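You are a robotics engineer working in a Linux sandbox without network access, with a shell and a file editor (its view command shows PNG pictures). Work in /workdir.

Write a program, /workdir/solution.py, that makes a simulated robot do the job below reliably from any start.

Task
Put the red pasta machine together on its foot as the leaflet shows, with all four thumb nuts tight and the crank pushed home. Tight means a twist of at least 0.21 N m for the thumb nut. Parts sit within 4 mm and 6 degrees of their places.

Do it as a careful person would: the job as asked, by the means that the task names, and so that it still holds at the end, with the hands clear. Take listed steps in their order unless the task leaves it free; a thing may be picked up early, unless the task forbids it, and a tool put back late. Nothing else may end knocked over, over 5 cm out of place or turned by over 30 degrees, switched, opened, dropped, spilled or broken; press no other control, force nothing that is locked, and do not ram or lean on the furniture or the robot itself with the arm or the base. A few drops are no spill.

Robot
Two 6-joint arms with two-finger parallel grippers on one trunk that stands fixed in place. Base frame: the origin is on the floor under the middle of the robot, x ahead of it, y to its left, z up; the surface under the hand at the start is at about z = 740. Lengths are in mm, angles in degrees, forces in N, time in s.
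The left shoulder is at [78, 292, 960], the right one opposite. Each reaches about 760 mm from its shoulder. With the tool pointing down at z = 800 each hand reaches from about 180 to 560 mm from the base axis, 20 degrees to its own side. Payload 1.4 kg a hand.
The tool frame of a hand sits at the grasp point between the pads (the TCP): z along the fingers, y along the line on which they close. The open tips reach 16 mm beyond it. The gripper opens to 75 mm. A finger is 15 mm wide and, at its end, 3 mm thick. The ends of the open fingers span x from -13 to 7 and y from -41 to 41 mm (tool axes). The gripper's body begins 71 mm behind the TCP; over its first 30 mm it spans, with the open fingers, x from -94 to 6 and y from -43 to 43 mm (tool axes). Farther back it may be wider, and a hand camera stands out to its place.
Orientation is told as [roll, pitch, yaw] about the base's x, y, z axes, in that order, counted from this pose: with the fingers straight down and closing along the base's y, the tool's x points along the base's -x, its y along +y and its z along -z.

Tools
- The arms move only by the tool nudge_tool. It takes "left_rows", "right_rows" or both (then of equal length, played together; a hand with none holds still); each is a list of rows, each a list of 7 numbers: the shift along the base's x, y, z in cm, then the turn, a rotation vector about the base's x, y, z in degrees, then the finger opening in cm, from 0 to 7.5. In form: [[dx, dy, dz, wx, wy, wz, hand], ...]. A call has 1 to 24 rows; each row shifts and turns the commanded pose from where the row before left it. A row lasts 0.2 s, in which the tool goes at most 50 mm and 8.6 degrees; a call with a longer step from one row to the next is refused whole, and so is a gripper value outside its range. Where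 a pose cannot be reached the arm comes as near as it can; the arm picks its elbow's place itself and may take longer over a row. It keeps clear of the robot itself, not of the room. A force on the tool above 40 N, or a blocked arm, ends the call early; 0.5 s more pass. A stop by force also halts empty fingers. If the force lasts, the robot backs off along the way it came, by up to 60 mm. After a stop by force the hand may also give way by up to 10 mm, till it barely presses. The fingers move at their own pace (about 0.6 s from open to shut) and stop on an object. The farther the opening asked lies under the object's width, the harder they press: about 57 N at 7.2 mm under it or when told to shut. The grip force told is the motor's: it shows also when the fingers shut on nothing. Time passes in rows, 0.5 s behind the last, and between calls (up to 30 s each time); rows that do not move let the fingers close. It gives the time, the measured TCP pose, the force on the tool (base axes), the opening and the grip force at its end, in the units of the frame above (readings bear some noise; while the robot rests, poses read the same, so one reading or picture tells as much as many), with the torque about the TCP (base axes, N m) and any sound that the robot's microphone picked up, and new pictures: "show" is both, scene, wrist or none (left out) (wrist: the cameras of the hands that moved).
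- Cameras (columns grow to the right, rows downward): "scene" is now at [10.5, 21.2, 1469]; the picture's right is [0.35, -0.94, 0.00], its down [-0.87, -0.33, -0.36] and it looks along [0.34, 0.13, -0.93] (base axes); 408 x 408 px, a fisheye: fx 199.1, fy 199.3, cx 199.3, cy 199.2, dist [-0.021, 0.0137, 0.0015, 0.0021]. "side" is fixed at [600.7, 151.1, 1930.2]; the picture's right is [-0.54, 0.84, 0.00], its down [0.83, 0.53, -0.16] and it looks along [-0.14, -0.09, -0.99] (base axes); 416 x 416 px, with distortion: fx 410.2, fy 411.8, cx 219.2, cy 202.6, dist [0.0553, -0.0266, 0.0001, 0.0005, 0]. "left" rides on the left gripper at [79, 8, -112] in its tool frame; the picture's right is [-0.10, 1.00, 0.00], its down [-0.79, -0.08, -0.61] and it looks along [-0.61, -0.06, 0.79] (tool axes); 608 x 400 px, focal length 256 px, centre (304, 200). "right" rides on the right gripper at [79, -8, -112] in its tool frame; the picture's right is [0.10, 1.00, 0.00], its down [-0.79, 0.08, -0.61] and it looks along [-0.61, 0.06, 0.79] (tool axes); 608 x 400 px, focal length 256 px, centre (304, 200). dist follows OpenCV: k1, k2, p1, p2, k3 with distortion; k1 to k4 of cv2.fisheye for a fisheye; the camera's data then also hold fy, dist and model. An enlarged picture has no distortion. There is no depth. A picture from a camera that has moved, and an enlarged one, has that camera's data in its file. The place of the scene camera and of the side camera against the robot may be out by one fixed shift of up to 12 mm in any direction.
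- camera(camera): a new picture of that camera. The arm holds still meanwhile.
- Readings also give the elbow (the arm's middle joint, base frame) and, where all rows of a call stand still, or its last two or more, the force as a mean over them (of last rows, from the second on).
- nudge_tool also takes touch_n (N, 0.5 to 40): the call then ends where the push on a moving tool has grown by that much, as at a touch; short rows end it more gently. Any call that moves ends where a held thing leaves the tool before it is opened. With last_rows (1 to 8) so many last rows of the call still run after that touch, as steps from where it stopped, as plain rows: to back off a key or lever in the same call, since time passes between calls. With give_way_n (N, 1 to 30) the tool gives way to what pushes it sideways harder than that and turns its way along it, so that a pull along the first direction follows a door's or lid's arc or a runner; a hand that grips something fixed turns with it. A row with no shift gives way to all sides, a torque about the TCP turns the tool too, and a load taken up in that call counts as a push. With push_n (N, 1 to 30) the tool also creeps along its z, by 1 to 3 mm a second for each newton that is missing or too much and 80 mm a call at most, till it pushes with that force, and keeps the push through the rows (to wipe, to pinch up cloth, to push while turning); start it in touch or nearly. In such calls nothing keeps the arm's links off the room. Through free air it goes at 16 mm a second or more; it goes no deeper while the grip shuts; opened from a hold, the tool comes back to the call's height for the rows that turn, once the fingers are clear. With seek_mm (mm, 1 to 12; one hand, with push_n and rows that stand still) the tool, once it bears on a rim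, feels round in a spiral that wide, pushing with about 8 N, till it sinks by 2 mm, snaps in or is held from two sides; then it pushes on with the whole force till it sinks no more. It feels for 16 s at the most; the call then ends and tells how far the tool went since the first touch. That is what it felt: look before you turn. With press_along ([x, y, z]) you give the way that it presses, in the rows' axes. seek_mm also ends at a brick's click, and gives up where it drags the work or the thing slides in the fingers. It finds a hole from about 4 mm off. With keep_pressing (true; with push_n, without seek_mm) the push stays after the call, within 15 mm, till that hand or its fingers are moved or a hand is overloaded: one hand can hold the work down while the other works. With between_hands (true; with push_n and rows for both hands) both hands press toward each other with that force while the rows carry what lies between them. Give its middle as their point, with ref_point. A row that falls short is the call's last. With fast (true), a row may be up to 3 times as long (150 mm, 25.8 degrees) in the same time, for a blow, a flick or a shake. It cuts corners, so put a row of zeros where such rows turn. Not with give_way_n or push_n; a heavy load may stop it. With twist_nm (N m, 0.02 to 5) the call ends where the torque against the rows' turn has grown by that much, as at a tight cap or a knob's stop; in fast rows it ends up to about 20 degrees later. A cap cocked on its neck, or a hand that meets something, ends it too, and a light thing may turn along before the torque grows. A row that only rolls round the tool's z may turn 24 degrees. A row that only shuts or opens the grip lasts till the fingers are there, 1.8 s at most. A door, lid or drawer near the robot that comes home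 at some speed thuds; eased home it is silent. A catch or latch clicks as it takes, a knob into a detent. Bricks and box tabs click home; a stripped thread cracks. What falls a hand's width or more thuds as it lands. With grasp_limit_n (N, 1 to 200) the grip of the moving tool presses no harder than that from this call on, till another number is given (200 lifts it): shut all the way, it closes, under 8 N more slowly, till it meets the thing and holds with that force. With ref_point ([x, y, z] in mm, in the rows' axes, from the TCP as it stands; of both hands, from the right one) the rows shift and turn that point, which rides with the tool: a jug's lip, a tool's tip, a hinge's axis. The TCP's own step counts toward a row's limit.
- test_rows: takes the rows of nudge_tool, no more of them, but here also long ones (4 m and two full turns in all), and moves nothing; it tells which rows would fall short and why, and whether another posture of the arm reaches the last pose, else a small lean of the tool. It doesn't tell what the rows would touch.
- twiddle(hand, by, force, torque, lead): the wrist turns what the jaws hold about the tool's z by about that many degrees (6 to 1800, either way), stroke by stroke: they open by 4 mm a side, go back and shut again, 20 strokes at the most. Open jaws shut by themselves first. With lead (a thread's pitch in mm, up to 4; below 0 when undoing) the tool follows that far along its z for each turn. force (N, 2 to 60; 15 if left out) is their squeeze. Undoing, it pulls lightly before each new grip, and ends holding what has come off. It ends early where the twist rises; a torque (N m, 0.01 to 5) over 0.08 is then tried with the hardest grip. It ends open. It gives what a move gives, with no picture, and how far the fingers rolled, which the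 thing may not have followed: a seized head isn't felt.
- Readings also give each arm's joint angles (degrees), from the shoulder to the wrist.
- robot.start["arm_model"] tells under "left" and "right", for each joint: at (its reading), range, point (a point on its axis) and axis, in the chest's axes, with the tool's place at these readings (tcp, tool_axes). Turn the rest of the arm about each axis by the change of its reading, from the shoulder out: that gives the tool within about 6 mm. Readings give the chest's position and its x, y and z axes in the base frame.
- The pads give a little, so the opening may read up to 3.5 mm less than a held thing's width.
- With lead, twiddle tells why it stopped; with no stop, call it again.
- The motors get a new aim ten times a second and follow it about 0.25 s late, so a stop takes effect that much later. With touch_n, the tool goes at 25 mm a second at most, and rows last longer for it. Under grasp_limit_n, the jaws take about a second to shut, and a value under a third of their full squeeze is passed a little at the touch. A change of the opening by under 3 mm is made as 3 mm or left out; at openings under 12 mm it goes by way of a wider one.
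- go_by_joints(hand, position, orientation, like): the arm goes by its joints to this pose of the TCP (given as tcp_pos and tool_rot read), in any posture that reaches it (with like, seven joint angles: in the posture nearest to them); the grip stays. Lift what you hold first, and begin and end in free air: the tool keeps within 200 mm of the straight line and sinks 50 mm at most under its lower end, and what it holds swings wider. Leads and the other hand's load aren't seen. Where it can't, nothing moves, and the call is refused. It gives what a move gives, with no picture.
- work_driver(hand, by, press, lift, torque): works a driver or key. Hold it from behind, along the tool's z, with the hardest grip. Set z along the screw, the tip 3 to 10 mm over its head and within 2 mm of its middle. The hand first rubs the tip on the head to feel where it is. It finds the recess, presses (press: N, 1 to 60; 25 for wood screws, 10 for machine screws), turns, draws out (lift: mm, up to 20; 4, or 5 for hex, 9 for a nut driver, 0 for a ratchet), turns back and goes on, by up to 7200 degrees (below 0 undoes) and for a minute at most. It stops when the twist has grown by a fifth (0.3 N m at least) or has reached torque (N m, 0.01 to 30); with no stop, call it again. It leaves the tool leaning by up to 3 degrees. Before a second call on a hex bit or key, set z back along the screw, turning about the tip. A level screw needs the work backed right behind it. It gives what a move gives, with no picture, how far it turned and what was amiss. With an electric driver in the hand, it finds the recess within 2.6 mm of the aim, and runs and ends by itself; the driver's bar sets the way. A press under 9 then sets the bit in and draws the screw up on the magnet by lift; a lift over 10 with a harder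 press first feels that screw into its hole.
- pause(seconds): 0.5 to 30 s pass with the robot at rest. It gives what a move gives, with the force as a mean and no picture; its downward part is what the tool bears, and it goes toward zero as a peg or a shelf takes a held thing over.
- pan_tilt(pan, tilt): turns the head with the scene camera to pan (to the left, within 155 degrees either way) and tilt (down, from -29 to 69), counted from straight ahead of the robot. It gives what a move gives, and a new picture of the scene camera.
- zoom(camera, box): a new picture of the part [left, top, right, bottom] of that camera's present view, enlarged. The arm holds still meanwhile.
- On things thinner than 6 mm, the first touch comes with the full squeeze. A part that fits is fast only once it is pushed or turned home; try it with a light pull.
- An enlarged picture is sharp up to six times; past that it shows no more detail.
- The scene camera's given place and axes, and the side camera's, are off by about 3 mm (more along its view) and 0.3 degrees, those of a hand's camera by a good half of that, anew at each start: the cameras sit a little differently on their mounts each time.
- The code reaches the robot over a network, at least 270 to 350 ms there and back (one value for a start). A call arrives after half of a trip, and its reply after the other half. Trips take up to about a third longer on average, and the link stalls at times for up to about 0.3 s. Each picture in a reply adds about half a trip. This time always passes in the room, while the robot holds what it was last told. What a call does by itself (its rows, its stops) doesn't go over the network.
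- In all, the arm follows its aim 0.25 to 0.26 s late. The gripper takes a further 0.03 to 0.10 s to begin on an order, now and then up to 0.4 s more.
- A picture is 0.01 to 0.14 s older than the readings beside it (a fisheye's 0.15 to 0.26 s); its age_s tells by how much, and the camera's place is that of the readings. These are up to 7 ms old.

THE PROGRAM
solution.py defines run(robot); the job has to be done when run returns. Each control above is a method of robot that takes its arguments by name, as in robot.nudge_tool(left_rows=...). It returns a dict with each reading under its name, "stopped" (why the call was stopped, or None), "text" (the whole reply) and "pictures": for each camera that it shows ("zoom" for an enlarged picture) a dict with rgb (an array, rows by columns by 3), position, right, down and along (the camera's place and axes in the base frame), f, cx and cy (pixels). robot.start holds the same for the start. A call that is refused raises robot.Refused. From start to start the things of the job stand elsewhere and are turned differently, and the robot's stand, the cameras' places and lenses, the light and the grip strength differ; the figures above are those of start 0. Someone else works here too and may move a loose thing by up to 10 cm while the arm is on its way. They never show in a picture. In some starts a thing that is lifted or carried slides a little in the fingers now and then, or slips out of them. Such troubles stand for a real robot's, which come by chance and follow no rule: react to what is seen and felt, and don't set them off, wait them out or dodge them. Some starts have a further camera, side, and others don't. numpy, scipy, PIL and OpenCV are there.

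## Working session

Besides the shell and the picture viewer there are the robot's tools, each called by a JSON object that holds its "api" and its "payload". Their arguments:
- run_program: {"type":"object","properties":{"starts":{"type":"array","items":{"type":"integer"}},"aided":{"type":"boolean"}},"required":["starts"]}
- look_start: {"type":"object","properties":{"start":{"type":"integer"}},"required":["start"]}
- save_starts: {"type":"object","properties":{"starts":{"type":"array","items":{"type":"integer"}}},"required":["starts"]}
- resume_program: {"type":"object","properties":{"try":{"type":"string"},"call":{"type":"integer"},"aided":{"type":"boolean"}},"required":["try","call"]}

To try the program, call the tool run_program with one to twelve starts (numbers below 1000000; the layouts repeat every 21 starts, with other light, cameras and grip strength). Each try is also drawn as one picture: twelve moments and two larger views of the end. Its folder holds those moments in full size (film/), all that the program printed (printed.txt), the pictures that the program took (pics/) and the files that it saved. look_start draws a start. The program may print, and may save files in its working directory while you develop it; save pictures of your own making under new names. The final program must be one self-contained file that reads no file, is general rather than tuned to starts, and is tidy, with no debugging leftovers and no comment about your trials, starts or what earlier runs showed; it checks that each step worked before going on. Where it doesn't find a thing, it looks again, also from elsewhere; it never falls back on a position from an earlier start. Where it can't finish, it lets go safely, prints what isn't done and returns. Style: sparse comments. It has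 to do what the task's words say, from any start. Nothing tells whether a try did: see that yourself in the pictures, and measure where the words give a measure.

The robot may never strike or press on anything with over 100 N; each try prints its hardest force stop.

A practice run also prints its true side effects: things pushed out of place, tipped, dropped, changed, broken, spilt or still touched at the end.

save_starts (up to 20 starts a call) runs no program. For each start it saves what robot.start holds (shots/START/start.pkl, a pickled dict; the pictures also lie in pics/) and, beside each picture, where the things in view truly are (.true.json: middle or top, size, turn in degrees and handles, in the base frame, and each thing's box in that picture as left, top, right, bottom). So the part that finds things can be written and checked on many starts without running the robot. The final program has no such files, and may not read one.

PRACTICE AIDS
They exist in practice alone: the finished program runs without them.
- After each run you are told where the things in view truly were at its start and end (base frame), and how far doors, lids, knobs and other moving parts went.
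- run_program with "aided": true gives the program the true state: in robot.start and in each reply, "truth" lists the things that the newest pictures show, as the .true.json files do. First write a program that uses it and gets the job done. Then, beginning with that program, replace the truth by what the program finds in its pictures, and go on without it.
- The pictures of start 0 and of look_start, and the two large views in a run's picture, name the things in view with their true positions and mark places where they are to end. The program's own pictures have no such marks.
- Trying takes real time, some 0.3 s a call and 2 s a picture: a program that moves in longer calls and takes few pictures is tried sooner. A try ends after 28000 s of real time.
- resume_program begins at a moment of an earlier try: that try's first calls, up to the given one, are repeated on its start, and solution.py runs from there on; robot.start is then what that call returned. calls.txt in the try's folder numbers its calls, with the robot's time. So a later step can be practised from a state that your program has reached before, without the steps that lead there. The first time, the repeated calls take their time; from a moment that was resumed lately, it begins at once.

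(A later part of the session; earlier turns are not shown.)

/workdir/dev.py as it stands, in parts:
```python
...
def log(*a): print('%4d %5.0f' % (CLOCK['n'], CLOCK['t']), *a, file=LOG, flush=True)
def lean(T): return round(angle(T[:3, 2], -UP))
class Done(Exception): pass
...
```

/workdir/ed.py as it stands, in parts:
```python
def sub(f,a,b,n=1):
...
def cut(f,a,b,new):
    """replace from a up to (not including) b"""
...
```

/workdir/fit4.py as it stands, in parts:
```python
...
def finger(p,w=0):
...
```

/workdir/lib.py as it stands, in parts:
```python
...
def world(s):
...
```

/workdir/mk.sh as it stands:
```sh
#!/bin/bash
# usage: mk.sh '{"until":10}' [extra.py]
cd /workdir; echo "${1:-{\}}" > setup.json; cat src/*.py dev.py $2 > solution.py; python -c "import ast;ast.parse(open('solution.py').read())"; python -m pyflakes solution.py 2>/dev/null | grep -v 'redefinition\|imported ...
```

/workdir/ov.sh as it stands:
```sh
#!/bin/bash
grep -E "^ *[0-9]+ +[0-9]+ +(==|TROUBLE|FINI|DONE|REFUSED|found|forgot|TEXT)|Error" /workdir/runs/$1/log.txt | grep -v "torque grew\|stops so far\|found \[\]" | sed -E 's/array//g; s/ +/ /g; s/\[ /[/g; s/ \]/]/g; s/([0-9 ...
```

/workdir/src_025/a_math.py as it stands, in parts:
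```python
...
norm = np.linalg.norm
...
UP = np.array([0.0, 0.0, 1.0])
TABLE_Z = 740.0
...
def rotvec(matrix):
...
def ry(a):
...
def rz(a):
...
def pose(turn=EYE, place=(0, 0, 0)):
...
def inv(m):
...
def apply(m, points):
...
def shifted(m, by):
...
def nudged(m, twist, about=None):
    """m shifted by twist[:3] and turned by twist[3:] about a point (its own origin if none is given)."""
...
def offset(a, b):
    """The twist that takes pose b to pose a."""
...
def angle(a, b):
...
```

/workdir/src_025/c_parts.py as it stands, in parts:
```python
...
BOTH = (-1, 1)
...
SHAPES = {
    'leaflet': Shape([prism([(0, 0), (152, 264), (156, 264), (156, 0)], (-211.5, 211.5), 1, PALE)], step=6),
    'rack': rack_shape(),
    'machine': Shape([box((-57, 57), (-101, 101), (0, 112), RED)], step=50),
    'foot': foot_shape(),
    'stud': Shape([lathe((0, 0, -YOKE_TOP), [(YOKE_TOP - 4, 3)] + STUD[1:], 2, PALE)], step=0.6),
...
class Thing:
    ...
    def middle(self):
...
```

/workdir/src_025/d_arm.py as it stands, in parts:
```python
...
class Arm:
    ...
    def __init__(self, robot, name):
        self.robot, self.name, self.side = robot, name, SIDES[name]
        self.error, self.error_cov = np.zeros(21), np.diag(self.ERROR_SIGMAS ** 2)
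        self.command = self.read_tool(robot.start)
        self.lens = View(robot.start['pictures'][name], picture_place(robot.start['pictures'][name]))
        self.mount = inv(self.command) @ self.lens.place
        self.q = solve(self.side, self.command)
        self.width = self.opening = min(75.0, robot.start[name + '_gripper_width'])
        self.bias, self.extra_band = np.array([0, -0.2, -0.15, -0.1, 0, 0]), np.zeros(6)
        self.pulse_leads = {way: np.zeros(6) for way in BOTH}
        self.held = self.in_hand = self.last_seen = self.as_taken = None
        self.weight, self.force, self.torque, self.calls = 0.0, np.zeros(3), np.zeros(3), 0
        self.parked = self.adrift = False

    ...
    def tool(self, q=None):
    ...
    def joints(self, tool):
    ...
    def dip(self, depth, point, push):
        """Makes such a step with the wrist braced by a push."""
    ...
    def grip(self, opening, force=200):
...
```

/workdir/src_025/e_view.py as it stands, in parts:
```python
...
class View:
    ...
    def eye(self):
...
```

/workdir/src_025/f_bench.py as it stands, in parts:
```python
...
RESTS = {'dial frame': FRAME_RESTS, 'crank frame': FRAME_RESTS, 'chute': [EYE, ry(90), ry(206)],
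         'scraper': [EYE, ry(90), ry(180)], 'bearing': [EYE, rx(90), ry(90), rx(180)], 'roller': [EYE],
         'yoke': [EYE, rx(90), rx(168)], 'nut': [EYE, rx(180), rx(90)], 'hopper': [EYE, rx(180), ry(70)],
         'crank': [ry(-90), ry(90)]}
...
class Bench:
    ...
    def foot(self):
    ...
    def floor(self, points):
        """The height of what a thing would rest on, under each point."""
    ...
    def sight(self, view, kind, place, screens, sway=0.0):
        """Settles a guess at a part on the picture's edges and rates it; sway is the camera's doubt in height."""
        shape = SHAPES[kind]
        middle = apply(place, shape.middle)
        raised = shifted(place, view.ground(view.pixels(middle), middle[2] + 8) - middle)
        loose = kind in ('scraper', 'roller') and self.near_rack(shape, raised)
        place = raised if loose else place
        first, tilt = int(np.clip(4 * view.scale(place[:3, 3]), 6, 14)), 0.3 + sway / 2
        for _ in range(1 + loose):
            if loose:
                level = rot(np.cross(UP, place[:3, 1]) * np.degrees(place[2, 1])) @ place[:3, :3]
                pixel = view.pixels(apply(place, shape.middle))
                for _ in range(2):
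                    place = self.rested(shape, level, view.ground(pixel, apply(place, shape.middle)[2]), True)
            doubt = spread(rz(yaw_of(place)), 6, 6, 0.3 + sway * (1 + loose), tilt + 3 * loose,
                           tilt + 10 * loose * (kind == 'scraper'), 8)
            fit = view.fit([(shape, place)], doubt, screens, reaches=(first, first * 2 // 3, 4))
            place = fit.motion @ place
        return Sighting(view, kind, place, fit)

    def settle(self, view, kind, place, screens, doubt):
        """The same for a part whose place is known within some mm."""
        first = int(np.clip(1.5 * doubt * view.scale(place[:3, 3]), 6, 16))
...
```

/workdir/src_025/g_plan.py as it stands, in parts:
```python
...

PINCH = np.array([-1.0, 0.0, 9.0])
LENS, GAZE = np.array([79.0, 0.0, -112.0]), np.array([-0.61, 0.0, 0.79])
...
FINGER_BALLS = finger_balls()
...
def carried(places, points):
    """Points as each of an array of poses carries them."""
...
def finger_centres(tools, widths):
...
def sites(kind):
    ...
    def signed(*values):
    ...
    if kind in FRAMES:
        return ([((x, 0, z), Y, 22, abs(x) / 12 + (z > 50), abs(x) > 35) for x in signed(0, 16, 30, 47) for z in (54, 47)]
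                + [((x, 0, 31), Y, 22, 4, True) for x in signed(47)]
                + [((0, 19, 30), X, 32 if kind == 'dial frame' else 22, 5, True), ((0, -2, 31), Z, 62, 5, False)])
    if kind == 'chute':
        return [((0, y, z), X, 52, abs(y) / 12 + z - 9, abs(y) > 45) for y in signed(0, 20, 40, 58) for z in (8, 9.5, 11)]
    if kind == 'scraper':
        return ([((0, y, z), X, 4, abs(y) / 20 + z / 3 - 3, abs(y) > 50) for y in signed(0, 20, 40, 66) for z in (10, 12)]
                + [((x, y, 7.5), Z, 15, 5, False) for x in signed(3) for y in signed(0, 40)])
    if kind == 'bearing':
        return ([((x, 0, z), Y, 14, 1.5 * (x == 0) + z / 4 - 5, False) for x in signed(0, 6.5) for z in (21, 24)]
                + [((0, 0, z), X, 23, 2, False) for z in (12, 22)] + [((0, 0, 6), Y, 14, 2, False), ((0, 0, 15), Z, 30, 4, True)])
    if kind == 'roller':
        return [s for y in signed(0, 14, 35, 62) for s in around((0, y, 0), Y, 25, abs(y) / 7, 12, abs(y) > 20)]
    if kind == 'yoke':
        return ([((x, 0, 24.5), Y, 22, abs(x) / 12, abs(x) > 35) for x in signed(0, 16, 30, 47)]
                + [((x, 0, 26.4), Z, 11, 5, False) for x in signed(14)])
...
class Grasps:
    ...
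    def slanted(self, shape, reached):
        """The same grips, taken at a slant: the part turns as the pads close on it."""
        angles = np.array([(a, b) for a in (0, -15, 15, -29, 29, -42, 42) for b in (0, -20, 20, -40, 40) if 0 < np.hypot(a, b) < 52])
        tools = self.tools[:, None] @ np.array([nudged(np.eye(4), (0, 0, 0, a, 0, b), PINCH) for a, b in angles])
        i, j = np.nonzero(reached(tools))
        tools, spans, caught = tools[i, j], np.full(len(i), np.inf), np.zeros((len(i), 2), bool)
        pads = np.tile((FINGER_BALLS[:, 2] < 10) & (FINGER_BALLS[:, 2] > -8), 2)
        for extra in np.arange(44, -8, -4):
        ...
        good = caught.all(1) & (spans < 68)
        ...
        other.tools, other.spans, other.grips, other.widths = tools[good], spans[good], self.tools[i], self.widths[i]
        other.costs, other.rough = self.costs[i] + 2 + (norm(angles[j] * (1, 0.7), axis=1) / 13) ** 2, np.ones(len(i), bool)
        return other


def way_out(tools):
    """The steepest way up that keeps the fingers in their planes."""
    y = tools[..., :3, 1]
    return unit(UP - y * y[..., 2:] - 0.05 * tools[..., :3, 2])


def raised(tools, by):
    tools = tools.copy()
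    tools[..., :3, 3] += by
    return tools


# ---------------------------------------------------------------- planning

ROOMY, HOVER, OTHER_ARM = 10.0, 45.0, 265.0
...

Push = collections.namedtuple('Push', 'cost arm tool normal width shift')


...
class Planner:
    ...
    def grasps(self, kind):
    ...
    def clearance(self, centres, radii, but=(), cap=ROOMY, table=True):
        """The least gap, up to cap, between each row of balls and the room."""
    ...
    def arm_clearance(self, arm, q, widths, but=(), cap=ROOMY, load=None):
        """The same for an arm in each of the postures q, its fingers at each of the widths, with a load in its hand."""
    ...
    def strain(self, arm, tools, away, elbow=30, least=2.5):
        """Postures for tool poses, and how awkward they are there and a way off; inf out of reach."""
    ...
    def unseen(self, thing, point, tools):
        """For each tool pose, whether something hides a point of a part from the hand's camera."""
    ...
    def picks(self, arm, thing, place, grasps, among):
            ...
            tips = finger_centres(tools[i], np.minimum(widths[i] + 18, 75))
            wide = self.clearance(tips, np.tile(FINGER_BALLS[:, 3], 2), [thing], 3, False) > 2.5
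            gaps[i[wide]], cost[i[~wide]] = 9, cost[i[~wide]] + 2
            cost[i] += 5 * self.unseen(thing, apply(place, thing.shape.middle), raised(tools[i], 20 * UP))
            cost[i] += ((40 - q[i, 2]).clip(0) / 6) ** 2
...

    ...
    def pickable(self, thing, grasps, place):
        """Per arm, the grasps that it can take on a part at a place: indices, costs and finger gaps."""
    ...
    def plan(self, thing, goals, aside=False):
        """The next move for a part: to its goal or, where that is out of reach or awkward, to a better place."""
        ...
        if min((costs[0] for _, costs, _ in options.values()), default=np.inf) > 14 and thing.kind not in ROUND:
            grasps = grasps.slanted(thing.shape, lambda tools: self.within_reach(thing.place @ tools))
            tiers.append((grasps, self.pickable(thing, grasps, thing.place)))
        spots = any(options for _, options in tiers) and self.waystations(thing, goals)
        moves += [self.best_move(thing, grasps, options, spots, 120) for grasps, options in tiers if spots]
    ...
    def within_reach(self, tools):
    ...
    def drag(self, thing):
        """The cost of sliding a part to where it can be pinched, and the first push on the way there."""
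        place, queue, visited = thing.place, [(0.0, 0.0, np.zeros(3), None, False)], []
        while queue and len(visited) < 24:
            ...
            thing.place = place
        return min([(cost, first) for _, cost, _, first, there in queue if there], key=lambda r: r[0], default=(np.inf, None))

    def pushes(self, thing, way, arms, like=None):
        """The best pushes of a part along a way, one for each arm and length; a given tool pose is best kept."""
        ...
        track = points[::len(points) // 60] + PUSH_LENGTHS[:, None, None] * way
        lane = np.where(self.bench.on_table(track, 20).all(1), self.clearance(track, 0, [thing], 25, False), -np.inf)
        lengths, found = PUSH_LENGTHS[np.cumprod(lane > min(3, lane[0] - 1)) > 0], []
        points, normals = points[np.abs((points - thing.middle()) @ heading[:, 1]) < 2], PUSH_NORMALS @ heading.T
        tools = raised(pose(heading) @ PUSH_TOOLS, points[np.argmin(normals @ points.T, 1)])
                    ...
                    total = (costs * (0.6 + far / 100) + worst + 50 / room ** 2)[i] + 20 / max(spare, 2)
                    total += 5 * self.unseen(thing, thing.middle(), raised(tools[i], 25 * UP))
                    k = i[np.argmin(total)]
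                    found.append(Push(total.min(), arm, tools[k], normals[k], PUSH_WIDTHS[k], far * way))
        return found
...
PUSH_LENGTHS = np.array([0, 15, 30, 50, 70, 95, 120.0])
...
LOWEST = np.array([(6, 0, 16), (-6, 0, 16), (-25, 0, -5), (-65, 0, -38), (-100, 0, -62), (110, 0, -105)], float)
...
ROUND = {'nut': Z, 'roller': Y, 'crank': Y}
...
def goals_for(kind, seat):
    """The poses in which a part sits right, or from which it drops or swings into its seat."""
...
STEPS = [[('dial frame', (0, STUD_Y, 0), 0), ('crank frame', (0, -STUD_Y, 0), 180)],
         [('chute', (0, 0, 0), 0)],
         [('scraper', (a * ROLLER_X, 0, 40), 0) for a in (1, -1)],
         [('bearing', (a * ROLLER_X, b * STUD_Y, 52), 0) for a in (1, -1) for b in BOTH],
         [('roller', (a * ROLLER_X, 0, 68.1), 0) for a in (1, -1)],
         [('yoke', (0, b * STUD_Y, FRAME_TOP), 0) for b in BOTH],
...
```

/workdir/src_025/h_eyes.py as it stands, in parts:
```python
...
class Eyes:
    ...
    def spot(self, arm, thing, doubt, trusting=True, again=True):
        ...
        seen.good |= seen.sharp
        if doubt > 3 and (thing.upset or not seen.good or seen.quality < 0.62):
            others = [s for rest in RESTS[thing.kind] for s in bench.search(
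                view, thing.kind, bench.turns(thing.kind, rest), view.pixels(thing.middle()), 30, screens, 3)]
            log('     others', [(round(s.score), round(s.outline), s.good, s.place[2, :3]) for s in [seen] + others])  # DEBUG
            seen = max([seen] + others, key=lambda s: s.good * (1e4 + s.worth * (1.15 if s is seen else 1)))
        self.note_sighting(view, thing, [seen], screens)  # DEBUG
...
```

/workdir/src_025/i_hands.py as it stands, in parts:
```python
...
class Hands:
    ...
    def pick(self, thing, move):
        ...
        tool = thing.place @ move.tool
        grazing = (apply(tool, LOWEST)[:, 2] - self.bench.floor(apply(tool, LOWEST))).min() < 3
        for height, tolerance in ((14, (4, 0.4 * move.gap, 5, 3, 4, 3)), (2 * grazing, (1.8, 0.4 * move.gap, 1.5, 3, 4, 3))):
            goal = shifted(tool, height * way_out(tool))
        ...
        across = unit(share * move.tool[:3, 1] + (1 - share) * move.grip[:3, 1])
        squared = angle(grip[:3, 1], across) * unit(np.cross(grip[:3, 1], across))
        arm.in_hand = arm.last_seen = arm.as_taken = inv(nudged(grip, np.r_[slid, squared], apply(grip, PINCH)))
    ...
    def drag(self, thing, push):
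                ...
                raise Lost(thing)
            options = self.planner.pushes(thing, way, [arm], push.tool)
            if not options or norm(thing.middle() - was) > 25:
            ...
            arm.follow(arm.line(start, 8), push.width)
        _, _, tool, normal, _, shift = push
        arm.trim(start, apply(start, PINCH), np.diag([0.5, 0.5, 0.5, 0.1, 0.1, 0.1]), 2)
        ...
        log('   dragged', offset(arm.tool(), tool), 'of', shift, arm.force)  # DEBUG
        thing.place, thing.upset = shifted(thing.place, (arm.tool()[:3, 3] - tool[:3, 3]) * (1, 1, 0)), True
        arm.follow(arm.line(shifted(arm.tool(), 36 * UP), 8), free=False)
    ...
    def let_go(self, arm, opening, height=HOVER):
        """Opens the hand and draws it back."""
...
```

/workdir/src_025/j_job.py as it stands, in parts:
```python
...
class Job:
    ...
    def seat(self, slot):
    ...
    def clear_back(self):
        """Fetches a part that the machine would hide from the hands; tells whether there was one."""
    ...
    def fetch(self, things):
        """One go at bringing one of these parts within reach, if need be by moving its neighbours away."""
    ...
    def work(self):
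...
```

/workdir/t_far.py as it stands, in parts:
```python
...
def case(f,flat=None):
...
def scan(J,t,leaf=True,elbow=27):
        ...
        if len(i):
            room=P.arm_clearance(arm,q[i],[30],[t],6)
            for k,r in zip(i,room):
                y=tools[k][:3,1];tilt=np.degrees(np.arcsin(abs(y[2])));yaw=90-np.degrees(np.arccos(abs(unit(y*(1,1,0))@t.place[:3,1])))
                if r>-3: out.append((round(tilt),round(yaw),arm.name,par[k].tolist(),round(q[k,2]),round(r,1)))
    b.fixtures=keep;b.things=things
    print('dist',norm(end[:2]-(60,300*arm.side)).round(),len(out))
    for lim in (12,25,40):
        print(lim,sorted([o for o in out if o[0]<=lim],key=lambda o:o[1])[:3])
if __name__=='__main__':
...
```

```bash
cd /workdir; export OMP_NUM_THREADS=1 OPENBLAS_NUM_THREADS=1; cat ed.py; grep -n "def nudged" -A8 src/a_math.py; python - <<'E'
from ed import *
sub('g_',"""                + [((x, y, 7.5), Z, 15, 5, False) for x in signed(3) for y in signed(0, 40)])""","""                + [((x, y, 7.5), Z, 15, 5, abs(y) > 50) for x in signed(3) for y in signed(0, 40, 64)])""")
sub('g_',"""Push = collections.namedtuple('Push', 'cost arm tool normal width shift')
""","""Push = collections.namedtuple('Push', 'cost arm tool normal width shift at')


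def pushed(thing, at, shift):
    \"\"\"Where a part gets when a point of it is shifted over the table; pushed off its middle, it trails round.\"\"\"
    point = apply(thing.place, at)
    out = (point - thing.middle()) * (1, 1, 0)
    out *= 1 + (0.6 * thing.shape.radius) ** 2 / max(out @ out, 1)
    turn = np.degrees(np.arctan2(np.cross(out, shift)[2], 1e-3 + out @ (out + shift)))
    return nudged(thing.place, np.r_[shift, turn * UP], point)
""")
cut('g_',"        place, queue, visited = thing.place, [(0.0, 0.0, np.zeros(3), None, False)], []","        return min([(cost, first) for","""        start, queue, visited = thing.place, [(0.0, 0.0, thing.place, None, False)], []
        points = [thing.shape.middle + y * Y for y in ((0, -64, 64) if thing.kind == 'scraper' else (0,))]
        while queue and len(visited) < 24:
            _, cost, place, first, there = queue.pop(int(np.argmin([entry[0] for entry in queue])))
            if there:
                return cost, first
            if any(norm(offset(place, other)) < 14 for other in visited):
                continue
            visited.append(place)
            thing.place = place
            hardship = self.hardship(thing, place) if first else np.inf
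            if np.isfinite(hardship):
                queue.append((0.4 * (cost + 1.5 * hardship) - 6, cost + 1.5 * hardship, place, first, True))
            tries = itertools.product(range(0, 360, 15), points) if hardship > 12 else []
            for push in [p for a, at in tries for p in self.pushes(thing, rz(a) @ X, at, self.arms)]:
                (x, y, _), total = apply(place, push.at) + push.shift, cost + push.cost + 3
                behind, beside, _ = apply(inv(self.bench.foot.place), (x, y, 0))
                remote = max(np.hypot(x - 60, abs(y) - 300) - 590, 0) / 4 + max(190 - abs(beside), 0) / 4 * (behind > 0)
                queue.append((0.4 * total + remote, total, pushed(thing, push.at, push.shift), first or push, False))
            thing.place = start
""")
cut('g_',"    def pushes(self, thing, way, arms, like=None):","        lane = np.where(","""    def pushes(self, thing, way, at, arms, like=None):
        \"\"\"The best pushes along a way through a point of a part, one for each arm and length; a given tool pose is best kept.\"\"\"
        points, heading = apply(thing.place, thing.shape.at), rz(np.degrees(np.arctan2(way[1], way[0])))
        at_end = norm(at - thing.shape.middle) > 1
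        if at_end and abs(way @ thing.place[:3, 1]) > 0.72:
            return []
        track = carried(np.array([pushed(thing, at, far * way) for far in PUSH_LENGTHS]), thing.shape.at[::len(points) // 60])
""")
sub('g_',"lengths, found = PUSH_LENGTHS[np.cumprod(lane > min(3, lane[0] - 1)) > 0], []","lengths, found = PUSH_LENGTHS[np.cumprod(lane > min(3, lane[0] - 1)) > 0][:5 if at_end else None], []")
sub('g_',"points[np.abs((points - thing.middle()) @ heading[:, 1]) < 2]","points[np.abs((points - apply(thing.place, at)) @ heading[:, 1]) < 2]")
sub('g_',"total += 5 * self.unseen(thing, thing.middle(), raised(tools[i], 25 * UP))","total += 5 * self.unseen(thing, apply(thing.place, at), raised(tools[i], 25 * UP))")
sub('g_',"PUSH_WIDTHS[k], far * way))","PUSH_WIDTHS[k], far * way, at))")
sub('i_',"self.planner.pushes(thing, way, [arm], push.tool)","self.planner.pushes(thing, way, push.at, [arm], push.tool)")
sub('i_',"_, _, tool, normal, _, shift = push","tool, normal, shift = push.tool, push.normal, push.shift")
sub('i_',"thing.place, thing.upset = shifted(thing.place, (arm.tool()[:3, 3] - tool[:3, 3]) * (1, 1, 0)), True","thing.place, thing.upset = pushed(thing, push.at, (arm.tool()[:3, 3] - tool[:3, 3]) * (1, 1, 0)), True")
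E
grep -n "def drag" -A26 src/g_plan.py | tail -8; cat > t_x.py <<'E'
from t_far import *
def go(J,t):
    P=J.planner;P.known={}
    goals=goals_for('scraper',J.seat(STEPS[2][0]))
    for k in range(4):
        t0=time.time();m=P.plan(t,goals,True)
        if m: print('pinch',m.arm.name,m.cost,lean(t.place@m.tool),apply(m.grip,PINCH),rotvec(inv(m.grip)@m.tool),m.arm.joints(t.place@m.tool));break
        c,p=P.drag(t);print(round(c,1),p and (round(p.cost,1),p.arm.name,p.shift,p.at,p.normal,p.width,lean(p.tool),p.arm.joints(p.tool)),round(time.time()-t0))
        if not p:break
        t.place=pushed(t,p.at,p.shift);print(t.middle(),t.place[:3,1])
go(*case('runs/025_start39/ck_0011.pk'))
go(*case('runs/025_start39/ck_0011.pk',(732,0,-76)))
go(*case('runs/025_start26/ck_0072.pk',(752,-155,-51)))
E
time python t_x.py
```

```text
def sub(f,a,b,n=1):
    f='/workdir/'+(f if '/' in f or '.' in f else [x for x in __import__('glob').glob('src/%s*.py'%f,root_dir='/workdir')][0])
    s=open(f).read(); assert a in s,(f,a); open(f,'w').write(s.replace(a,b,n))
def cut(f,a,b,new):
    """replace from a up to (not including) b"""
    f='/workdir/'+(f if '/' in f or '.' in f else [x for x in __import__('glob').glob('src/%s*.py'%f,root_dir='/workdir')][0])
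    s=open(f).read(); i=s.index(a); j=s.index(b,i+1) if b else len(s); open(f,'w').write(s[:i]+new+s[j:])
59:def nudged(m, twist, about=None):
60-    """m shifted by twist[:3] and turned by twist[3:] about a point (its own origin if none is given)."""
61-    about = m[:3, 3] if about is None else about
62-    turn = rot(twist[3:])
63-    return pose(turn @ m[:3, :3], about + turn @ (m[:3, 3] - about) + twist[:3])
64-
65-
66-def offset(a, b):
67-    """The twist that takes pose b to pose a."""
459-                remote = max(np.hypot(x - 60, abs(y) - 300) - 590, 0) / 4 + max(190 - abs(beside), 0) / 4 * (behind > 0)
460-                queue.append((0.4 * total + remote, total, pushed(thing, push.at, push.shift), first or push, False))
461-            thing.place = start
462-        return min([(cost, first) for _, cost, _, first, there in queue if there], key=lambda r: r[0], default=(np.inf, None))
463-
464-    def pushes(self, thing, way, at, arms, like=None):
465-        """The best pushes along a way through a point of a part, one for each arm and length; a given tool pose is best kept."""
466-        points, heading = apply(thing.place, thing.shape.at), rz(np.degrees(np.arctan2(way[1], way[0])))
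105.0 (np.float64(18.8), 'right', array([-15.  , -25.98,   0.  ]), array([  0. , -64. ,   7.5]), array([-0.15, -0.25, -0.96]), np.int64(0), 62, array([  17.73,   90.14,   33.6 ,   -3.77,   70.5 , -106.77])) 8
[736.84 -22.78 747.48] [-0.08  1.    0.  ]
83.2 (np.float64(31.4), 'right', array([-35.36, -35.36,   0.  ]), array([  0. , -64. ,   7.5]), array([-0.42, -0.26, -0.87]), np.int64(0), 48, array([  16.04,   85.52,   29.39,   20.12,   69.6 , -103.24])) 6
[718.93 -59.13 747.48] [0.19 0.98 0.  ]
pinch right 25.112098339759118 52 [  0.   -22.12  14.12] [29.  0.  0.] [ 15.95  79.3   40.05  11.51  70.73 -41.84]
inf None 2
65.8 (np.float64(16.3), 'right', array([-103.92,  -60.  ,    0.  ]), array([0. , 0. , 7.5]), array([-0.43, -0.25, -0.87]), np.int64(0), 48, array([  11.22,   81.48,   41.52,    6.75,   74.35, -101.95])) 63
[ 648.08 -215.    742.  ] [-0.63  0.78  0.  ]
46.5 (np.float64(13.3), 'right', array([ -3.88, -14.49,   0.  ]), array([0. , 0. , 7.5]), array([-0.13, -0.48, -0.87]), np.int64(0), 50, array([-4.2 , 72.83, 56.53, 13.29, 48.97, 35.56])) 62
[ 644.19 -229.49  742.  ] [-0.63  0.78  0.  ]
pinch right 38.79028941650681 9 [-5.96 40.47  7.5 ] [0. 0. 0.] [  16.02   75.24   37.29   60.1    96.53 -112.39]
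real	2m25.202s
user	2m24.530s
sys	0m0.592s
```

```bash
cd /workdir; export OMP_NUM_THREADS=1 OPENBLAS_NUM_THREADS=1; grep -h "== scraper" runs/02[0-5]*/log.txt | sed -E 's/ +/ /g' | awk '{print}' | grep -E "74[0-3]\.[0-9]*\] to" | cut -c1-220 | head -8; cat > t_x.py <<'E'
from t_far import *
J,t=case('runs/025_start39/ck_0154.pk',(330,-420,-20))
print([(x.kind,x.fitted) for x in J.bench.things if x.fitted])
P=J.planner;P.known={};t.moves=0
goals=goals_for('scraper',J.seat(STEPS[2][1]))
for k in range(4):
    m=P.plan(t,goals)
    if not m: print('none');break
    print('pinch',m.arm.name,round(m.cost,1),'final',m.target.final,'lean',lean(t.place@m.tool),lean(m.target.place@m.grip),apply(m.grip,PINCH),m.grip[:3,1],rotvec(inv(m.grip)@m.tool),'up',m.target.place[2,:3],m.target.place[:3,3])
    if m.target.final:break
    t.place=m.target.place;t.moves+=1
E
time python t_x.py
```

```text
[('dial frame', True), ('crank frame', True), ('scraper', True), ('chute', True)]
pinch right 33.9 final False lean 0 0 [-6.  64.   7.5] [0. 0. 1.] [0. 0. 0.] up [-1.  0.  0.] [336.5   96.25 742.  ]
pinch left 20.1 final False lean 0 0 [ -6.  -64.    7.5] [-0. -0. -1.] [0. 0. 0.] up [-1.  0.  0.] [336.5  303.75 742.  ]
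pinch left 20.1 final False lean 0 0 [ -6.  -40.    7.5] [-0. -0. -1.] [0. 0. 0.] up [-1.  0.  0.] [336.5  303.75 742.  ]
pinch left 32.6 final True lean 9 90 [-5.96 39.53  7.5 ] [0. 0. 1.] [0. 0. 0.] up [0. 0. 1.] [504.82   1.63 828.  ]
real	0m7.194s
user	0m6.486s
sys	0m0.689s
```

```bash
cd /workdir; export OMP_NUM_THREADS=1 OPENBLAS_NUM_THREADS=1; python - <<'E'
from ed import *
sub('g_',"""        angles = np.array([(a, b) for a in (0, -15, 15, -29, 29, -42, 42) for b in (0, -20, 20, -40, 40) if 0 < np.hypot(a, b) < 52])
        tools = self.tools[:, None] @ np.array([nudged(np.eye(4), (0, 0, 0, a, 0, b), PINCH) for a, b in angles])
""","""        thin = shape is SHAPES['scraper']
        angles = [(a, b) for a in (0, -15, 15, -29, 29, -42, 42) for b in (0, -20, 20, -40, 40) if 0 < np.hypot(a, b) < 52]
        scoops = [(s * a, b) for s in BOTH for a in (36, 43, 50, 57) for b in (0, -15, 15, -30, 30) if thin]
        tools = self.tools[:, None] @ np.array([nudged(np.eye(4), (0, 0, 0, a, 0, b), PINCH + ahead * Z)
                                                for ahead, slants in ((0, angles), (5, scoops)) for a, b in slants])
""")
sub('g_',"pads = np.tile((FINGER_BALLS[:, 2] < 10) & (FINGER_BALLS[:, 2] > -8), 2)","pads = np.tile((FINGER_BALLS[:, 2] < 10 + 3 * thin) & (FINGER_BALLS[:, 2] > -8), 2)")
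sub('g_',"(norm(angles[j] * (1, 0.7), axis=1) / 13) ** 2","(norm(np.array(angles + scoops)[j] * (1, 0.7), axis=1) / 13) ** 2")
E
cat > t_x.py <<'E'
from t_far import *
for f in ('runs/025_start39/ck_0011.pk','runs/025_start26/ck_0011.pk'):
  J,t=case(f);P=J.planner;P.known={};t0=time.time()
  g=P.grasps('scraper').slanted(t.shape,lambda tools:P.within_reach(t.place@tools));print(len(g.tools),time.time()-t0)
  for leaf in (1,0):
    if not leaf: del J.bench.fixtures['leaflet']
    for arm,(among,costs,gaps) in P.pickable(t,g,t.place).items():
        print(arm.name,len(among))
        for i,c,gp in list(zip(among,costs,gaps))[:4]: print('  ',round(c,1),gp,g.spans[i],lean(t.place@g.tools[i]),rotvec(inv(g.grips[i])@g.tools[i]).round(),apply(g.tools[i],PINCH).round(1),apply(g.tools[i],(0,0,16)).round(1),arm.joints(t.place@g.tools[i]).round())
E
time python t_x.py
```

```text
1836 1.364502191543579
left 3
   26.3 9.0 12.0 42 [36. -0. 15.] [-2.9 67.  13.8] [ 0.9 63.8  8.8] [ 16.  81.  38.  19.  91. 110.]
   28.5 9.0 12.0 47 [36. -0. 15.] [-2.9 67.3 13.6] [ 0.9 63.3  9.2] [ 15.  79.  48.   6.  84. 115.]
   34.8 9.0 12.0 48 [43.  0. 15.] [-3.4 67.  13.4] [ 1.1 63.8  9. ] [ 17.  77.  53.   3.  95. 111.]
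5101 2.6954946517944336
right 92
   17.3 9.0 16.0 36 [-29.  -0.  20.] [ 0.  66.9 14.9] [ 3.7 65.4  9. ] [14. 77. 40. 28. 95. 77.]
   17.4 9.0 24.0 51 [-36.   0. -15.] [-2.9  1.2 13.7] [ 0.9 -1.8  8.6] [12. 80. 39. 11. 99. 26.]
   17.5 9.0 16.0 42 [-29.   0.  20.] [ 0.  41.4 14.7] [ 3.7 38.9  9.1] [ 14.  76.  43.  20. 101.  71.]
   18.0 9.0 16.0 42 [-29.   0.  20.] [ 0.  67.4 14.7] [ 3.7 64.9  9.1] [ 16.  72.  52.  16. 103.  73.]
right 92
   17.3 9.0 16.0 36 [-29.  -0.  20.] [ 0.  66.9 14.9] [ 3.7 65.4  9. ] [14. 77. 40. 28. 95. 77.]
   17.4 9.0 24.0 51 [-36.   0. -15.] [-2.9  1.2 13.7] [ 0.9 -1.8  8.6] [12. 80. 39. 11. 99. 26.]
   17.5 9.0 16.0 42 [-29.   0.  20.] [ 0.  41.4 14.7] [ 3.7 38.9  9.1] [ 14.  76.  43.  20. 101.  71.]
   18.0 9.0 16.0 42 [-29.   0.  20.] [ 0.  67.4 14.7] [ 3.7 64.9  9.1] [ 16.  72.  52.  16. 103.  73.]
real	0m5.706s
user	0m5.224s
sys	0m0.475s
```

```bash
cd /workdir; export OMP_NUM_THREADS=1 OPENBLAS_NUM_THREADS=1; sed -i 's/for lim in (12,25,40):/for lim in (45,52,60):/; s/key=lambda o:o\[1\])\[:3\]/key=lambda o:o[1])[:7]/; s/round(r,1)))/float(round(r,1))))/; s/w=30/w=18/; s/q\[i\],\[30\]/q[i],[18]/' t_far.py; cat > t_x.py <<'E'
from t_far import *
J,t=case('runs/025_start39/ck_0011.pk');scan(J,t)
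print([(x.kind,x.middle().round()) for x in J.bench.things if x.middle()[0]>480 and x.middle()[1]>0])
E
time python t_x.py
```

```text
dist 736.0 42
45 [(23, 37, 'left', [0, 52, 30], 31, -2.3), (16, 44, 'left', [0, 52, 20], 28, -2.6)]
52 [(51, 18, 'right', [30, 64, 300], 28, 3.5), (49, 25, 'right', [20, 60, 300], 29, 3.5), (51, 28, 'right', [20, 64, 300], 38, 3.5), (48, 36, 'right', [-10, 52, 110], 31, 3.5), (23, 37, 'left', [0, 52, 30], 31, -2.3), (16, 44, 'left', [0, 52, 20], 28, -2.6)]
60 [(60, 4, 'right', [0, 60, 90], 33, 3.5), (59, 5, 'right', [20, 60, 280], 38, 3.5), (58, 5, 'right', [30, 64, 290], 33, 3.5), (56, 6, 'right', [-10, 56, 90], 33, 3.5), (60, 6, 'right', [-10, 60, 90], 40, 3.5), (55, 7, 'right', [20, 56, 280], 27, 1.8), (55, 12, 'right', [-10, 56, 80], 27, 3.5)]
[('dial frame', array([574., 173., 771.])), ('yoke', array([510., 166., 760.])), ('bearing', array([561., 497., 755.])), ('bearing', array([530., 264., 755.])), ('bearing', array([495., 350., 755.])), ('scraper', array([741.,   1., 747.]))]
real	0m2.013s
user	0m1.909s
sys	0m0.104s
```

```bash
cd /workdir; export OMP_NUM_THREADS=1 OPENBLAS_NUM_THREADS=1; python - <<'E'
from ed import *
cut('g_',"        thin = shape is SHAPES['scraper']","        i, j = np.nonzero(reached(tools))","""        angles = np.array([(a, b) for a in (0, -15, 15, -29, 29, -42, 42) for b in (0, -20, 20, -40, 40) if 0 < np.hypot(a, b) < 52])
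        tools = self.tools[:, None] @ np.array([nudged(np.eye(4), (0, 0, 0, a, 0, b), PINCH) for a, b in angles])
""")
sub('g_',"(FINGER_BALLS[:, 2] < 10 + 3 * thin)","(FINGER_BALLS[:, 2] < 10)")
sub('g_',"np.array(angles + scoops)[j]","angles[j]")
sub('g_',"""        return other


def way_out""","""        return other

    def scooped(self):
        \"\"\"Grips with which a hand that lies on its side tips a standing scraper onto its lower finger.\"\"\"
        tips, rows = carried(self.tools, TIPS[None])[:, 0], []
        for i in np.flatnonzero((self.widths == 4) & (self.tools[:, 2, 2] < -0.85) & (tips[:, 2] > 5.9) & (tips[:, 2] < 7.5)):
            for s, tilt, yaw in itertools.product(BOTH, (45, 52, 59), (0, -14, 14)):
                turn = rz(yaw) @ ry(s * tilt) @ self.tools[i, :3, :3]
                at = (-2 * s, tips[i, 1], 0.5 + 12 * abs(turn[2, 1]) + 6 * abs(turn[2, 0]))
                rows.append((pose(turn, at - turn @ TIPS), self.tools[i], self.costs[i] + (tilt / 14) ** 2 + abs(yaw) / 7))
        other = copy.copy(self)
        other.tools, other.grips, other.costs = map(np.array, zip(*rows))
        other.widths, other.spans, other.rough = (np.full(len(rows), value) for value in (4.0, 12.0, True))
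        return other


def way_out""")
sub('g_',"PINCH = np.array([-1.0, 0.0, 9.0])","PINCH, TIPS = np.array([-1.0, 0.0, 9.0]), np.array([0.0, 0.0, 16.0])")
sub('g_',"""            grasps = grasps.slanted(thing.shape, lambda tools: self.within_reach(thing.place @ tools))
            tiers.append((grasps, self.pickable(thing, grasps, thing.place)))
""","""            awkward = [grasps.slanted(thing.shape, lambda tools: self.within_reach(thing.place @ tools))]
            awkward += [grasps.scooped()] if thing.kind == 'scraper' else []
            tiers += [(others, self.pickable(thing, others, thing.place)) for others in awkward]
""")
sub('g_',"""            wide = self.clearance(tips, np.tile(FINGER_BALLS[:, 3], 2), [thing], 3, False) > 2.5
""","""            wide = self.clearance(tips, np.tile(FINGER_BALLS[:, 3], 2), [thing], 3, False) > 2.5
            wide &= tips[..., 2].min(1) > TABLE_Z + 0.5
""")
sub('i_',"""        grazing = (apply(tool, LOWEST)[:, 2] - self.bench.floor(apply(tool, LOWEST))).min() < 3
""","""        lowest = np.vstack([apply(tool, LOWEST), finger_centres(tool[None], np.array([opening]))[0]])
        grazing = (lowest[:, 2] - self.bench.floor(lowest)).min() < 3
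""")
sub('i_',"""        for _ in range(2):
            above = (apply(arm.tool(), PINCH) - apply(tool, PINCH))[2]
            if above > 3:
                arm.dip(above, PINCH, 0.5)
                log('   dipped from', above, 'to', offset(arm.tool(), tool))  # DEBUG
        arm.grip(0)
        log('   width', arm.width, 'of', move.width)  # DEBUG
        if not max(move.width - 5, 1) < arm.width < move.span + 3:
            self.let_go(arm, opening)
""","""        for dips in range(3):
            above = (apply(arm.tool(), PINCH) - apply(tool, PINCH))[2]
            if above > 3 and dips < 2:
                arm.dip(above, PINCH, 0.5)
                log('   dipped from', above, 'to', offset(arm.tool(), tool))  # DEBUG
        if above < (4.5 if kind == 'scraper' else 7):
            arm.grip(0)
        log('   width', arm.width, 'of', move.width)  # DEBUG
        if not max(move.width - 5, 1) < arm.width < move.span + 3:
            self.let_go(arm, opening)
            thing.upset = True
""")
sub('i_',"""        squared = angle(grip[:3, 1], across)""","""        slid += across @ (apply(move.grip, PINCH) - apply(move.tool, PINCH)) * across
        squared = angle(grip[:3, 1], across)""")
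sub('d_',"self.parked = self.adrift = False","self.parked, self.adrift = False, True")
sub('h_',"""        if doubt > 3 and (thing.upset or not seen.good or seen.quality < 0.62):
""","""        askew = max(rest[2] @ seen.place[2, :3] for rest in RESTS[thing.kind]) < 0.95 and thing.kind not in ROUND
        if doubt > 3 and (thing.upset or askew or not seen.good or seen.quality < 0.62):
""")
sub('h_',"(1.15 if s is seen else 1)","(1.15 - 0.3 * askew if s is seen else 1)")
E
cat > t_x.py <<'E'
from t_far import *
for f in ('runs/025_start39/ck_0011.pk','runs/025_start26/ck_0011.pk'):
  J,t=case(f);P=J.planner;P.known={};t0=time.time()
  g=P.grasps('scraper').scooped();print(len(g.tools),time.time()-t0)
  for arm,(among,costs,gaps) in P.pickable(t,g,t.place).items():
        print(arm.name,len(among))
        for i,c,gp in list(zip(among,costs,gaps))[:3]: print('  ',round(c,1),gp,g.spans[i],lean(t.place@g.tools[i]),rotvec(inv(g.grips[i])@g.tools[i]).round(),apply(g.tools[i],PINCH).round(1),apply(g.tools[i],(0,0,16)).round(1),arm.joints(t.place@g.tools[i]).round())
  m=P.plan(t,goals_for('scraper',J.seat(STEPS[2][0])),True)
  if m: print('pinch',m.arm.name,m.cost,m.gap,m.span,lean(t.place@m.tool),apply(m.grip,PINCH),rotvec(inv(m.grip)@m.tool),m.arm.joints(t.place@m.tool))
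E
time python t_x.py; cat x1.py
```

```text
1512 0.23663687705993652
1512 0.2356410026550293
right 147
   17.3 3.0 12.0 51 [-40.  -0.  20.] [-2.7  1.4 15.6] [ 2.  -0.9 10.9] [ 9. 75. 52.  2. 92. 67.]
   17.8 3.0 12.0 51 [40.  0. 20.] [-2.1  0.  15. ] [ 2.  -4.1 10.9] [  17.   76.   57.   -4.   98. -108.]
   18.3 3.0 12.0 51 [-40.  -0.  20.] [-2.7 21.4 15.6] [ 2.  19.1 10.9] [10. 72. 58. -2. 93. 68.]
pinch right 25.520832247152146 3.0 12.0 51 [ 0.    1.36 12.67] [-40.1   -0.    20.43] [ 8.68 75.4  51.75  1.89 92.04 67.3 ]
def crank_tests(self, arm, crank, seat):
    way = seat[:3, 1]; S = {}
    def zero(): S.update(t0=arm.tool(), q=arm.q, at=apply(inv(arm.tool()), seat[:3, 3]), f=0)
    def say(tag): log('   TEST', tag, offset(arm.tool(), S['t0']), arm.force, 'w', arm.width, true_of('crank', crank.middle()), 'click' in arm.heard)
    def to(g, hold=3):
        arm.send([arm.rest_aim(S['q'], np.r_[x * way, 0, 0, 0], S['at']) for x in [*np.linspace(S['f'], g, int(abs(g - S['f']) / 3) + 2)] + [g] * hold]); S['f'] = g; say('push %g' % g)
    def pull():
        for g in (0, -6, 0, 10, 0): to(g)
    def raw(**k):
        r = arm.robot.nudge_tool(**{arm.name + '_rows': [[0, 0, 0, 0, 0, 0, 0]] * 15}, **k); arm.take(r, arm.read_tool(r)); arm.heard = r['text']; say(str(k))
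        arm.command = arm.read_tool(r); arm.send([arm.rest_aim(S['q'])] * 3); arm.reset_command(); S['f'] = 0
    zero(); pull()
    arm.grip(26); g = shifted(arm.tool(), -5 * way); arm.follow(arm.line(g, 3)); arm.trim(g, apply(g, PINCH), np.eye(6) / 1.5, 2); arm.grip(0); say('regrip'); zero()
    for g in (15, 28, 36): to(g)
    pull()
    for k in (dict(push_n=30, press_along=way.round(3).tolist()), dict(push_n=25, seek_mm=2, press_along=way.round(3).tolist())):
        try: raw(**k); pull()
        except Exception as e: log('TEST failed', e)
    self.eyes.gauge_crank(arm, crank, seat)
    for out in (12, 24):
        for far in (-out, 0): arm.follow(arm.line(shifted(S['t0'], far * way), 3), free=False); say('moved %g' % far)
        for g in (10, 30): to(g)
        pull()
    self.eyes.gauge_crank(arm, crank, seat)
Hands.crank_tests = crank_tests
def short_job(job):
    L = START % 21; nuts = slots('nut')
    order = slots(*FRAMES) + slots('yoke')[:1] + [nuts[0]] + slots('crank')
    if L in (4, 13): order = slots('crank frame', 'crank')
    if L == 10: order = slots(*FRAMES, 'chute', 'crank')
    if L == 1: order = slots(*FRAMES) + slots('yoke') + [nuts[3], nuts[0]] + slots('hopper')
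    job.to_do = order + [s for st in STEPS for s in st if s not in order]; SETUP['until'] = 19 - len(order)
    Job.mount0 = Job.mount
    def patched(self, kind, seat):
        if kind == 'nut':
            goals = goals_for(kind, seat)
            hard = [t for t in self.bench.things if t.kind == kind and not t.fitted and not self.planner.plan(t, goals)]
            log('hard nuts', [t.middle() for t in hard])
            if hard and self.fetch(hard): return
        return self.mount0(kind, seat)
    Job.mount = patched
    job.work()
def mixed(job):
    if START % 21 in SETUP['short']: SETUP['secs'] = SETUP['short_secs']; short_job(job)
    else: job.work()
real	0m3.755s
user	0m3.532s
sys	0m0.212s
```

```bash
cd /workdir; export OMP_NUM_THREADS=1 OPENBLAS_NUM_THREADS=1; cat > t_x.py <<'E'
from t_far import *
J,t=case('runs/025_start39/ck_0011.pk');P=J.planner;P.known={}
g=P.grasps('scraper').scooped();tools=t.place@g.tools
for arm in J.arms:
    q,c=P.strain(arm,tools,HOVER*way_out(tools));i=np.flatnonzero(np.isfinite(c));print(arm.name,len(i),np.isfinite(q).all(1).sum())
    if len(i):
        room=P.arm_clearance(arm,q[i],[12,18],[t],6)
        th=J.bench.things;J.bench.things=[t];room2=P.arm_clearance(arm,q[i],[12,18],[t],6);J.bench.things=th
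        for k in np.argsort(-room2)[:6]: print('  ',room[k].round(1),room2[k].round(1),c[i[k]].round(1),q[i[k]].round(),apply(g.tools[i[k]],TIPS).round(1),lean(tools[i[k]]))
E
time python t_x.py
```

```text
left 99 154
   -6.0 -6.0 3.8 [ 27.  85.  37.   4. 108. -58.] [ 2.  65.1 11.6] 57
   -7.6 -7.6 2.4 [ 20.  78.  46.   6.  78. -76.] [ 2.  65.1 10.9] 51
   -11.4 -11.4 5.6 [ 22.  85.  31.  14.  79. -75.] [ 2.  39.1 10.9] 51
   -13.3 -13.3 3.5 [ 26.  84.  40.  -0.  96. -67.] [ 2.  39.1 11.6] 57
   -14.7 -14.7 2.5 [ 20.  80.  41.  16. 104. 104.] [ 2. 65.  9.] 45
   -15.7 -15.7 5.6 [ 20.  78.  46.  12. 105. 114.] [ 2.  64.4  9.6] 46
right 40 76
   -8.0 4.2 4.0 [ 16.  86.  41.  -6.  65. -89.] [  2.  -65.1  12.2] 63
   -15.2 3.9 6.7 [16. 91. 30. -1. 82. 91.] [  2.  -38.4  11.3] 59
   -25.4 3.9 6.6 [13. 91. 30. -0. 80. 90.] [  2.  -64.4  11.3] 59
   -16.4 3.9 3.3 [17. 85. 44. -8. 95. 99.] [  2.  -64.4  11.3] 59
   -22.5 3.9 3.7 [16. 86. 40. -5. 91. 91.] [  2.  -65.   10.8] 59
   -16.4 -1.5 4.1 [ 18.  86.  40.  -6.  67. -88.] [  2.  -39.1  12.2] 63
real	0m1.552s
user	0m1.463s
sys	0m0.080s
```

```bash
cd /workdir; export OMP_NUM_THREADS=1 OPENBLAS_NUM_THREADS=1; ./ov.sh 025_start39 | head -8; cat > t_x.py <<'E'
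from t_far import *
for f in ('0035','0039','0154'):
  J,t=case('runs/025_start39/ck_%s.pk'%f);P=J.planner;P.known={}
  m=P.plan(t,goals_for('scraper',J.seat(STEPS[2][0])),True)
  print(f,m and ('pinch',m.arm.name,m.cost,m.gap,m.span,lean(t.place@m.tool),apply(m.grip,PINCH),rotvec(inv(m.grip)@m.tool),m.arm.joints(t.place@m.tool)))
E
time python t_x.py; cat dev.py | sed -n 60,120p | cut -c1-260
```

```text
 11 10 == crank frame right from [741 -161 770] to [324 -497 740] cost 15 final 0 lean 45 45
 35 74 == drag scraper right [741 1 747] [-15 0 0] cost 178
 39 107 TROUBLE the scraper is not as it seemed
 39 107 == dial frame left from [573 172 770] to [518 88 788] cost 4 final 1 lean 18 18
 78 193 == crank frame right from [332 -503 772] to [517 -85 788] cost 3 final 1 lean 17 18
 103 244 == chute right from [376 51 757] to [518 1 794] cost 8 final 1 lean 27 27
 127 293 == scraper right from [517 -272 753] to [531 1 828] cost 5 final 1 lean 31 36
 154 342 TROUBLE no scraper can be reached
0035 ('pinch', 'right', np.float64(38.36998542418915), np.float64(3.0), np.float64(12.0), 63, array([  0.  , -67.36,  12.67]), array([ 52.57,   0.  , -26.79]), array([ 16.34,  82.88,  45.87, -10.18,  64.85, -88.85]))
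0039 ('pinch', 'right', np.float64(37.88336616003596), np.float64(3.0), np.float64(12.0), 59, array([  0.  , -67.36,  12.67]), array([ 46.33,   0.  , -23.61]), array([ 16.16,  87.25,  32.91,   3.38,  63.8 , -88.24]))
0154 ('pinch', 'right', np.float64(57.98734213774549), np.float64(3.0), np.float64(12.0), 65, array([  0.  , -67.36,  12.67]), array([ 52.57,   0.  , -26.79]), array([ 16.42,  84.88,  43.59, -11.73,  64.19, -88.57]))
    class P(pickle.Pickler):
        def persistent_id(s, o): return ('robot', 0) if isinstance(o, Counted) else ('none', 0) if isinstance(o, Sighting) else ('dict', 0) if isinstance(o, dict) and any(isinstance(v, Grasps) for v in o.values()) else ids.get(id(o))
    with open(path, 'wb') as f: P(f).dump(what)
def restore(path, robot=None):
    d = named(); d['robot', 0] = robot; d['none', 0] = None; d['dict', 0] = {}
    class U(pickle.Unpickler):
        def persistent_load(s, k): return d[k]
    return U(open(path, 'rb')).load()
def checkpoint(self):
    save('ck_%04d.pk' % CLOCK['n'], self); log('CHECKPOINT', len(self.to_do)); print(CLOCK['n'], CLOCK['t'], file=open('cks.txt', 'a'))
    if len(self.to_do) <= SETUP.get('until', -1): raise Done()
Job.checkpoint = checkpoint
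START = int(os.getcwd().split('start')[-1].split('_')[0])
def slots(*kinds): return [s for step in STEPS for s in step if s[0] in kinds]
SETUP = json.load(open('/workdir/setup.json')) if os.path.exists('/workdir/setup.json') else {}
def run(robot):
    robot = Counted(robot); t0 = time.time()
    try:
        if robot.start['time_s'] > 0:
            import glob
            found = [l.split() + [f] for f in sorted(glob.glob('/workdir/runs/*_start%d/cks.txt' % START)) for l in open(f)]
            n, t, f = min(found[::-1], key=lambda c: abs(float(c[1]) - robot.start['time_s']))
            CLOCK['n'] = int(n); CLOCK['t'] = robot.start['time_s']; log('from', f, n, t)
            job = restore(f.replace('cks.txt', 'ck_%04d.pk' % int(n)), robot); job.__dict__.setdefault('placed', None); job.__dict__.setdefault('unfound', []); job.bench.__dict__.setdefault('phantoms', []); [a.__dict__.setdefault('adrift', False) for a in job.
            job.eyes.arms = job.arms
            if not hasattr(job.eyes, 'whole'): job.eyes.whole = robot.pan_tilt(pan=0, tilt=55)['pictures']['scene']
            for t in job.bench.things: t.__dict__.setdefault('upset', False); t.__dict__.setdefault('evidence', np.zeros((2, 2)))
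            for a in job.arms: log('resumed', a.name, solve(a.side, a.read_tool(robot.start)) - a.q)
        else:
            job = Job(robot); job.begin()
        (globals()[SETUP['call_fn']] if SETUP.get('call_fn') else Job.work)(job)
        job.finish(); log('FINISHED')
    except Done: log('DONE')
    except Exception: log(traceback.format_exc()); print(traceback.format_exc().split('\n')[-2][:100])
    try: job.checkpoint()
    except Exception: pass
    print('left', len(job.to_do), 'calls', CLOCK['n'], 'sim', round(CLOCK['t']), 'real', round(time.time() - t0), 'cpu', round(CLOCK.get('sum', 0)))
def true_of(name, near):
    ts = [t for t in CLOCK.get('truth') or [] if name in t['name']] if isinstance(CLOCK.get('truth'), list) else []
    t = min(ts, key=lambda t: norm(np.array(t['centre']) - near), default=None)
    return t and {k: t[k] for k in ('centre', 'yaw', 'tilt') if k in t}
real	0m6.036s
user	0m5.597s
sys	0m0.432s
```

```bash
cd /workdir; export OMP_NUM_THREADS=1 OPENBLAS_NUM_THREADS=1; cat > x2.py <<'E'
def fetch_job(job):
    def step(self, slot):
        if self.clear_back(): return False
        P = self.planner
        rated = [(min((c[0] for _, c, _ in P.pickable(t, P.grasps(t.kind), t.place).values()), default=99), t) for t in self.bench.things if t.kind != 'nut' and not t.fitted]
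        hard = [t for c, t in sorted(rated, key=lambda r: -r[0]) if c > 15 and t.middle()[0] > 560]
        log('hard', [(t.kind, t.middle().round(), round(c)) for c, t in rated if c > 12])
        if any(self.fetch([t]) for t in hard): return False
        flat = [t for t in self.bench.things if t.kind == 'scraper' and abs(t.place[2, 2]) < 0.5]
        if not flat: raise Done()
        job.to_do = [s for st in STEPS for s in st]; Job.step = step0
        return False
    step0 = Job.step; Job.step = step
    job.work()
E
./mk.sh '{"secs":420,"troubles":8,"call_fn":"fetch_job"}' x2.py; cat > t_x.py <<'E'
from lib import *
for s in range(21):
    b,P=world(s)
    rated=[(min((c[0] for _, c, _ in P.pickable(t, P.grasps(t.kind), t.place).values()), default=99), t) for t in b.things if t.kind!='nut']
    print(s,[(t.kind,t.middle()[:2].round().tolist(),round(c)) for c,t in rated if c>14])
E
time python t_x.py
```

```text
0 []
1 []
2 [('yoke', [397.0, 432.0], 99)]
3 [('bearing', [716.0, 469.0], 99)]
4 []
5 [('dial frame', [717.0, -43.0], 99), ('scraper', [743.0, -166.0], 99)]
6 [('yoke', [491.0, 490.0], 99), ('scraper', [693.0, -170.0], 99)]
7 [('scraper', [649.0, -383.0], 99)]
8 [('chute', [406.0, 26.0], 99)]
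9 [('scraper', [643.0, -155.0], 99)]
10 [('chute', [674.0, -145.0], 99)]
11 [('yoke', [599.0, 531.0], 99)]
12 []
13 []
14 []
15 [('yoke', [463.0, 510.0], 99), ('crank frame', [742.0, -23.0], 99)]
16 [('yoke', [537.0, 558.0], 99), ('crank frame', [753.0, -101.0], 99), ('dial frame', [664.0, 44.0], 16)]
17 [('dial frame', [721.0, 6.0], 99), ('scraper', [692.0, -70.0], 99)]
18 [('scraper', [732.0, 1.0], 99)]
19 [('bearing', [559.0, 426.0], 99)]
20 [('crank frame', [635.0, 14.0], 99)]
real	0m21.634s
user	0m19.647s
sys	0m1.931s
```

```bash
cd /workdir; sed -i 's/if c > 15 and t.middle()\[0\] > 560\]/if c > 90]/' x2.py; ./mk.sh '{"secs":400,"troubles":7,"call_fn":"fetch_job"}' x2.py
```

```text
(no output)
```

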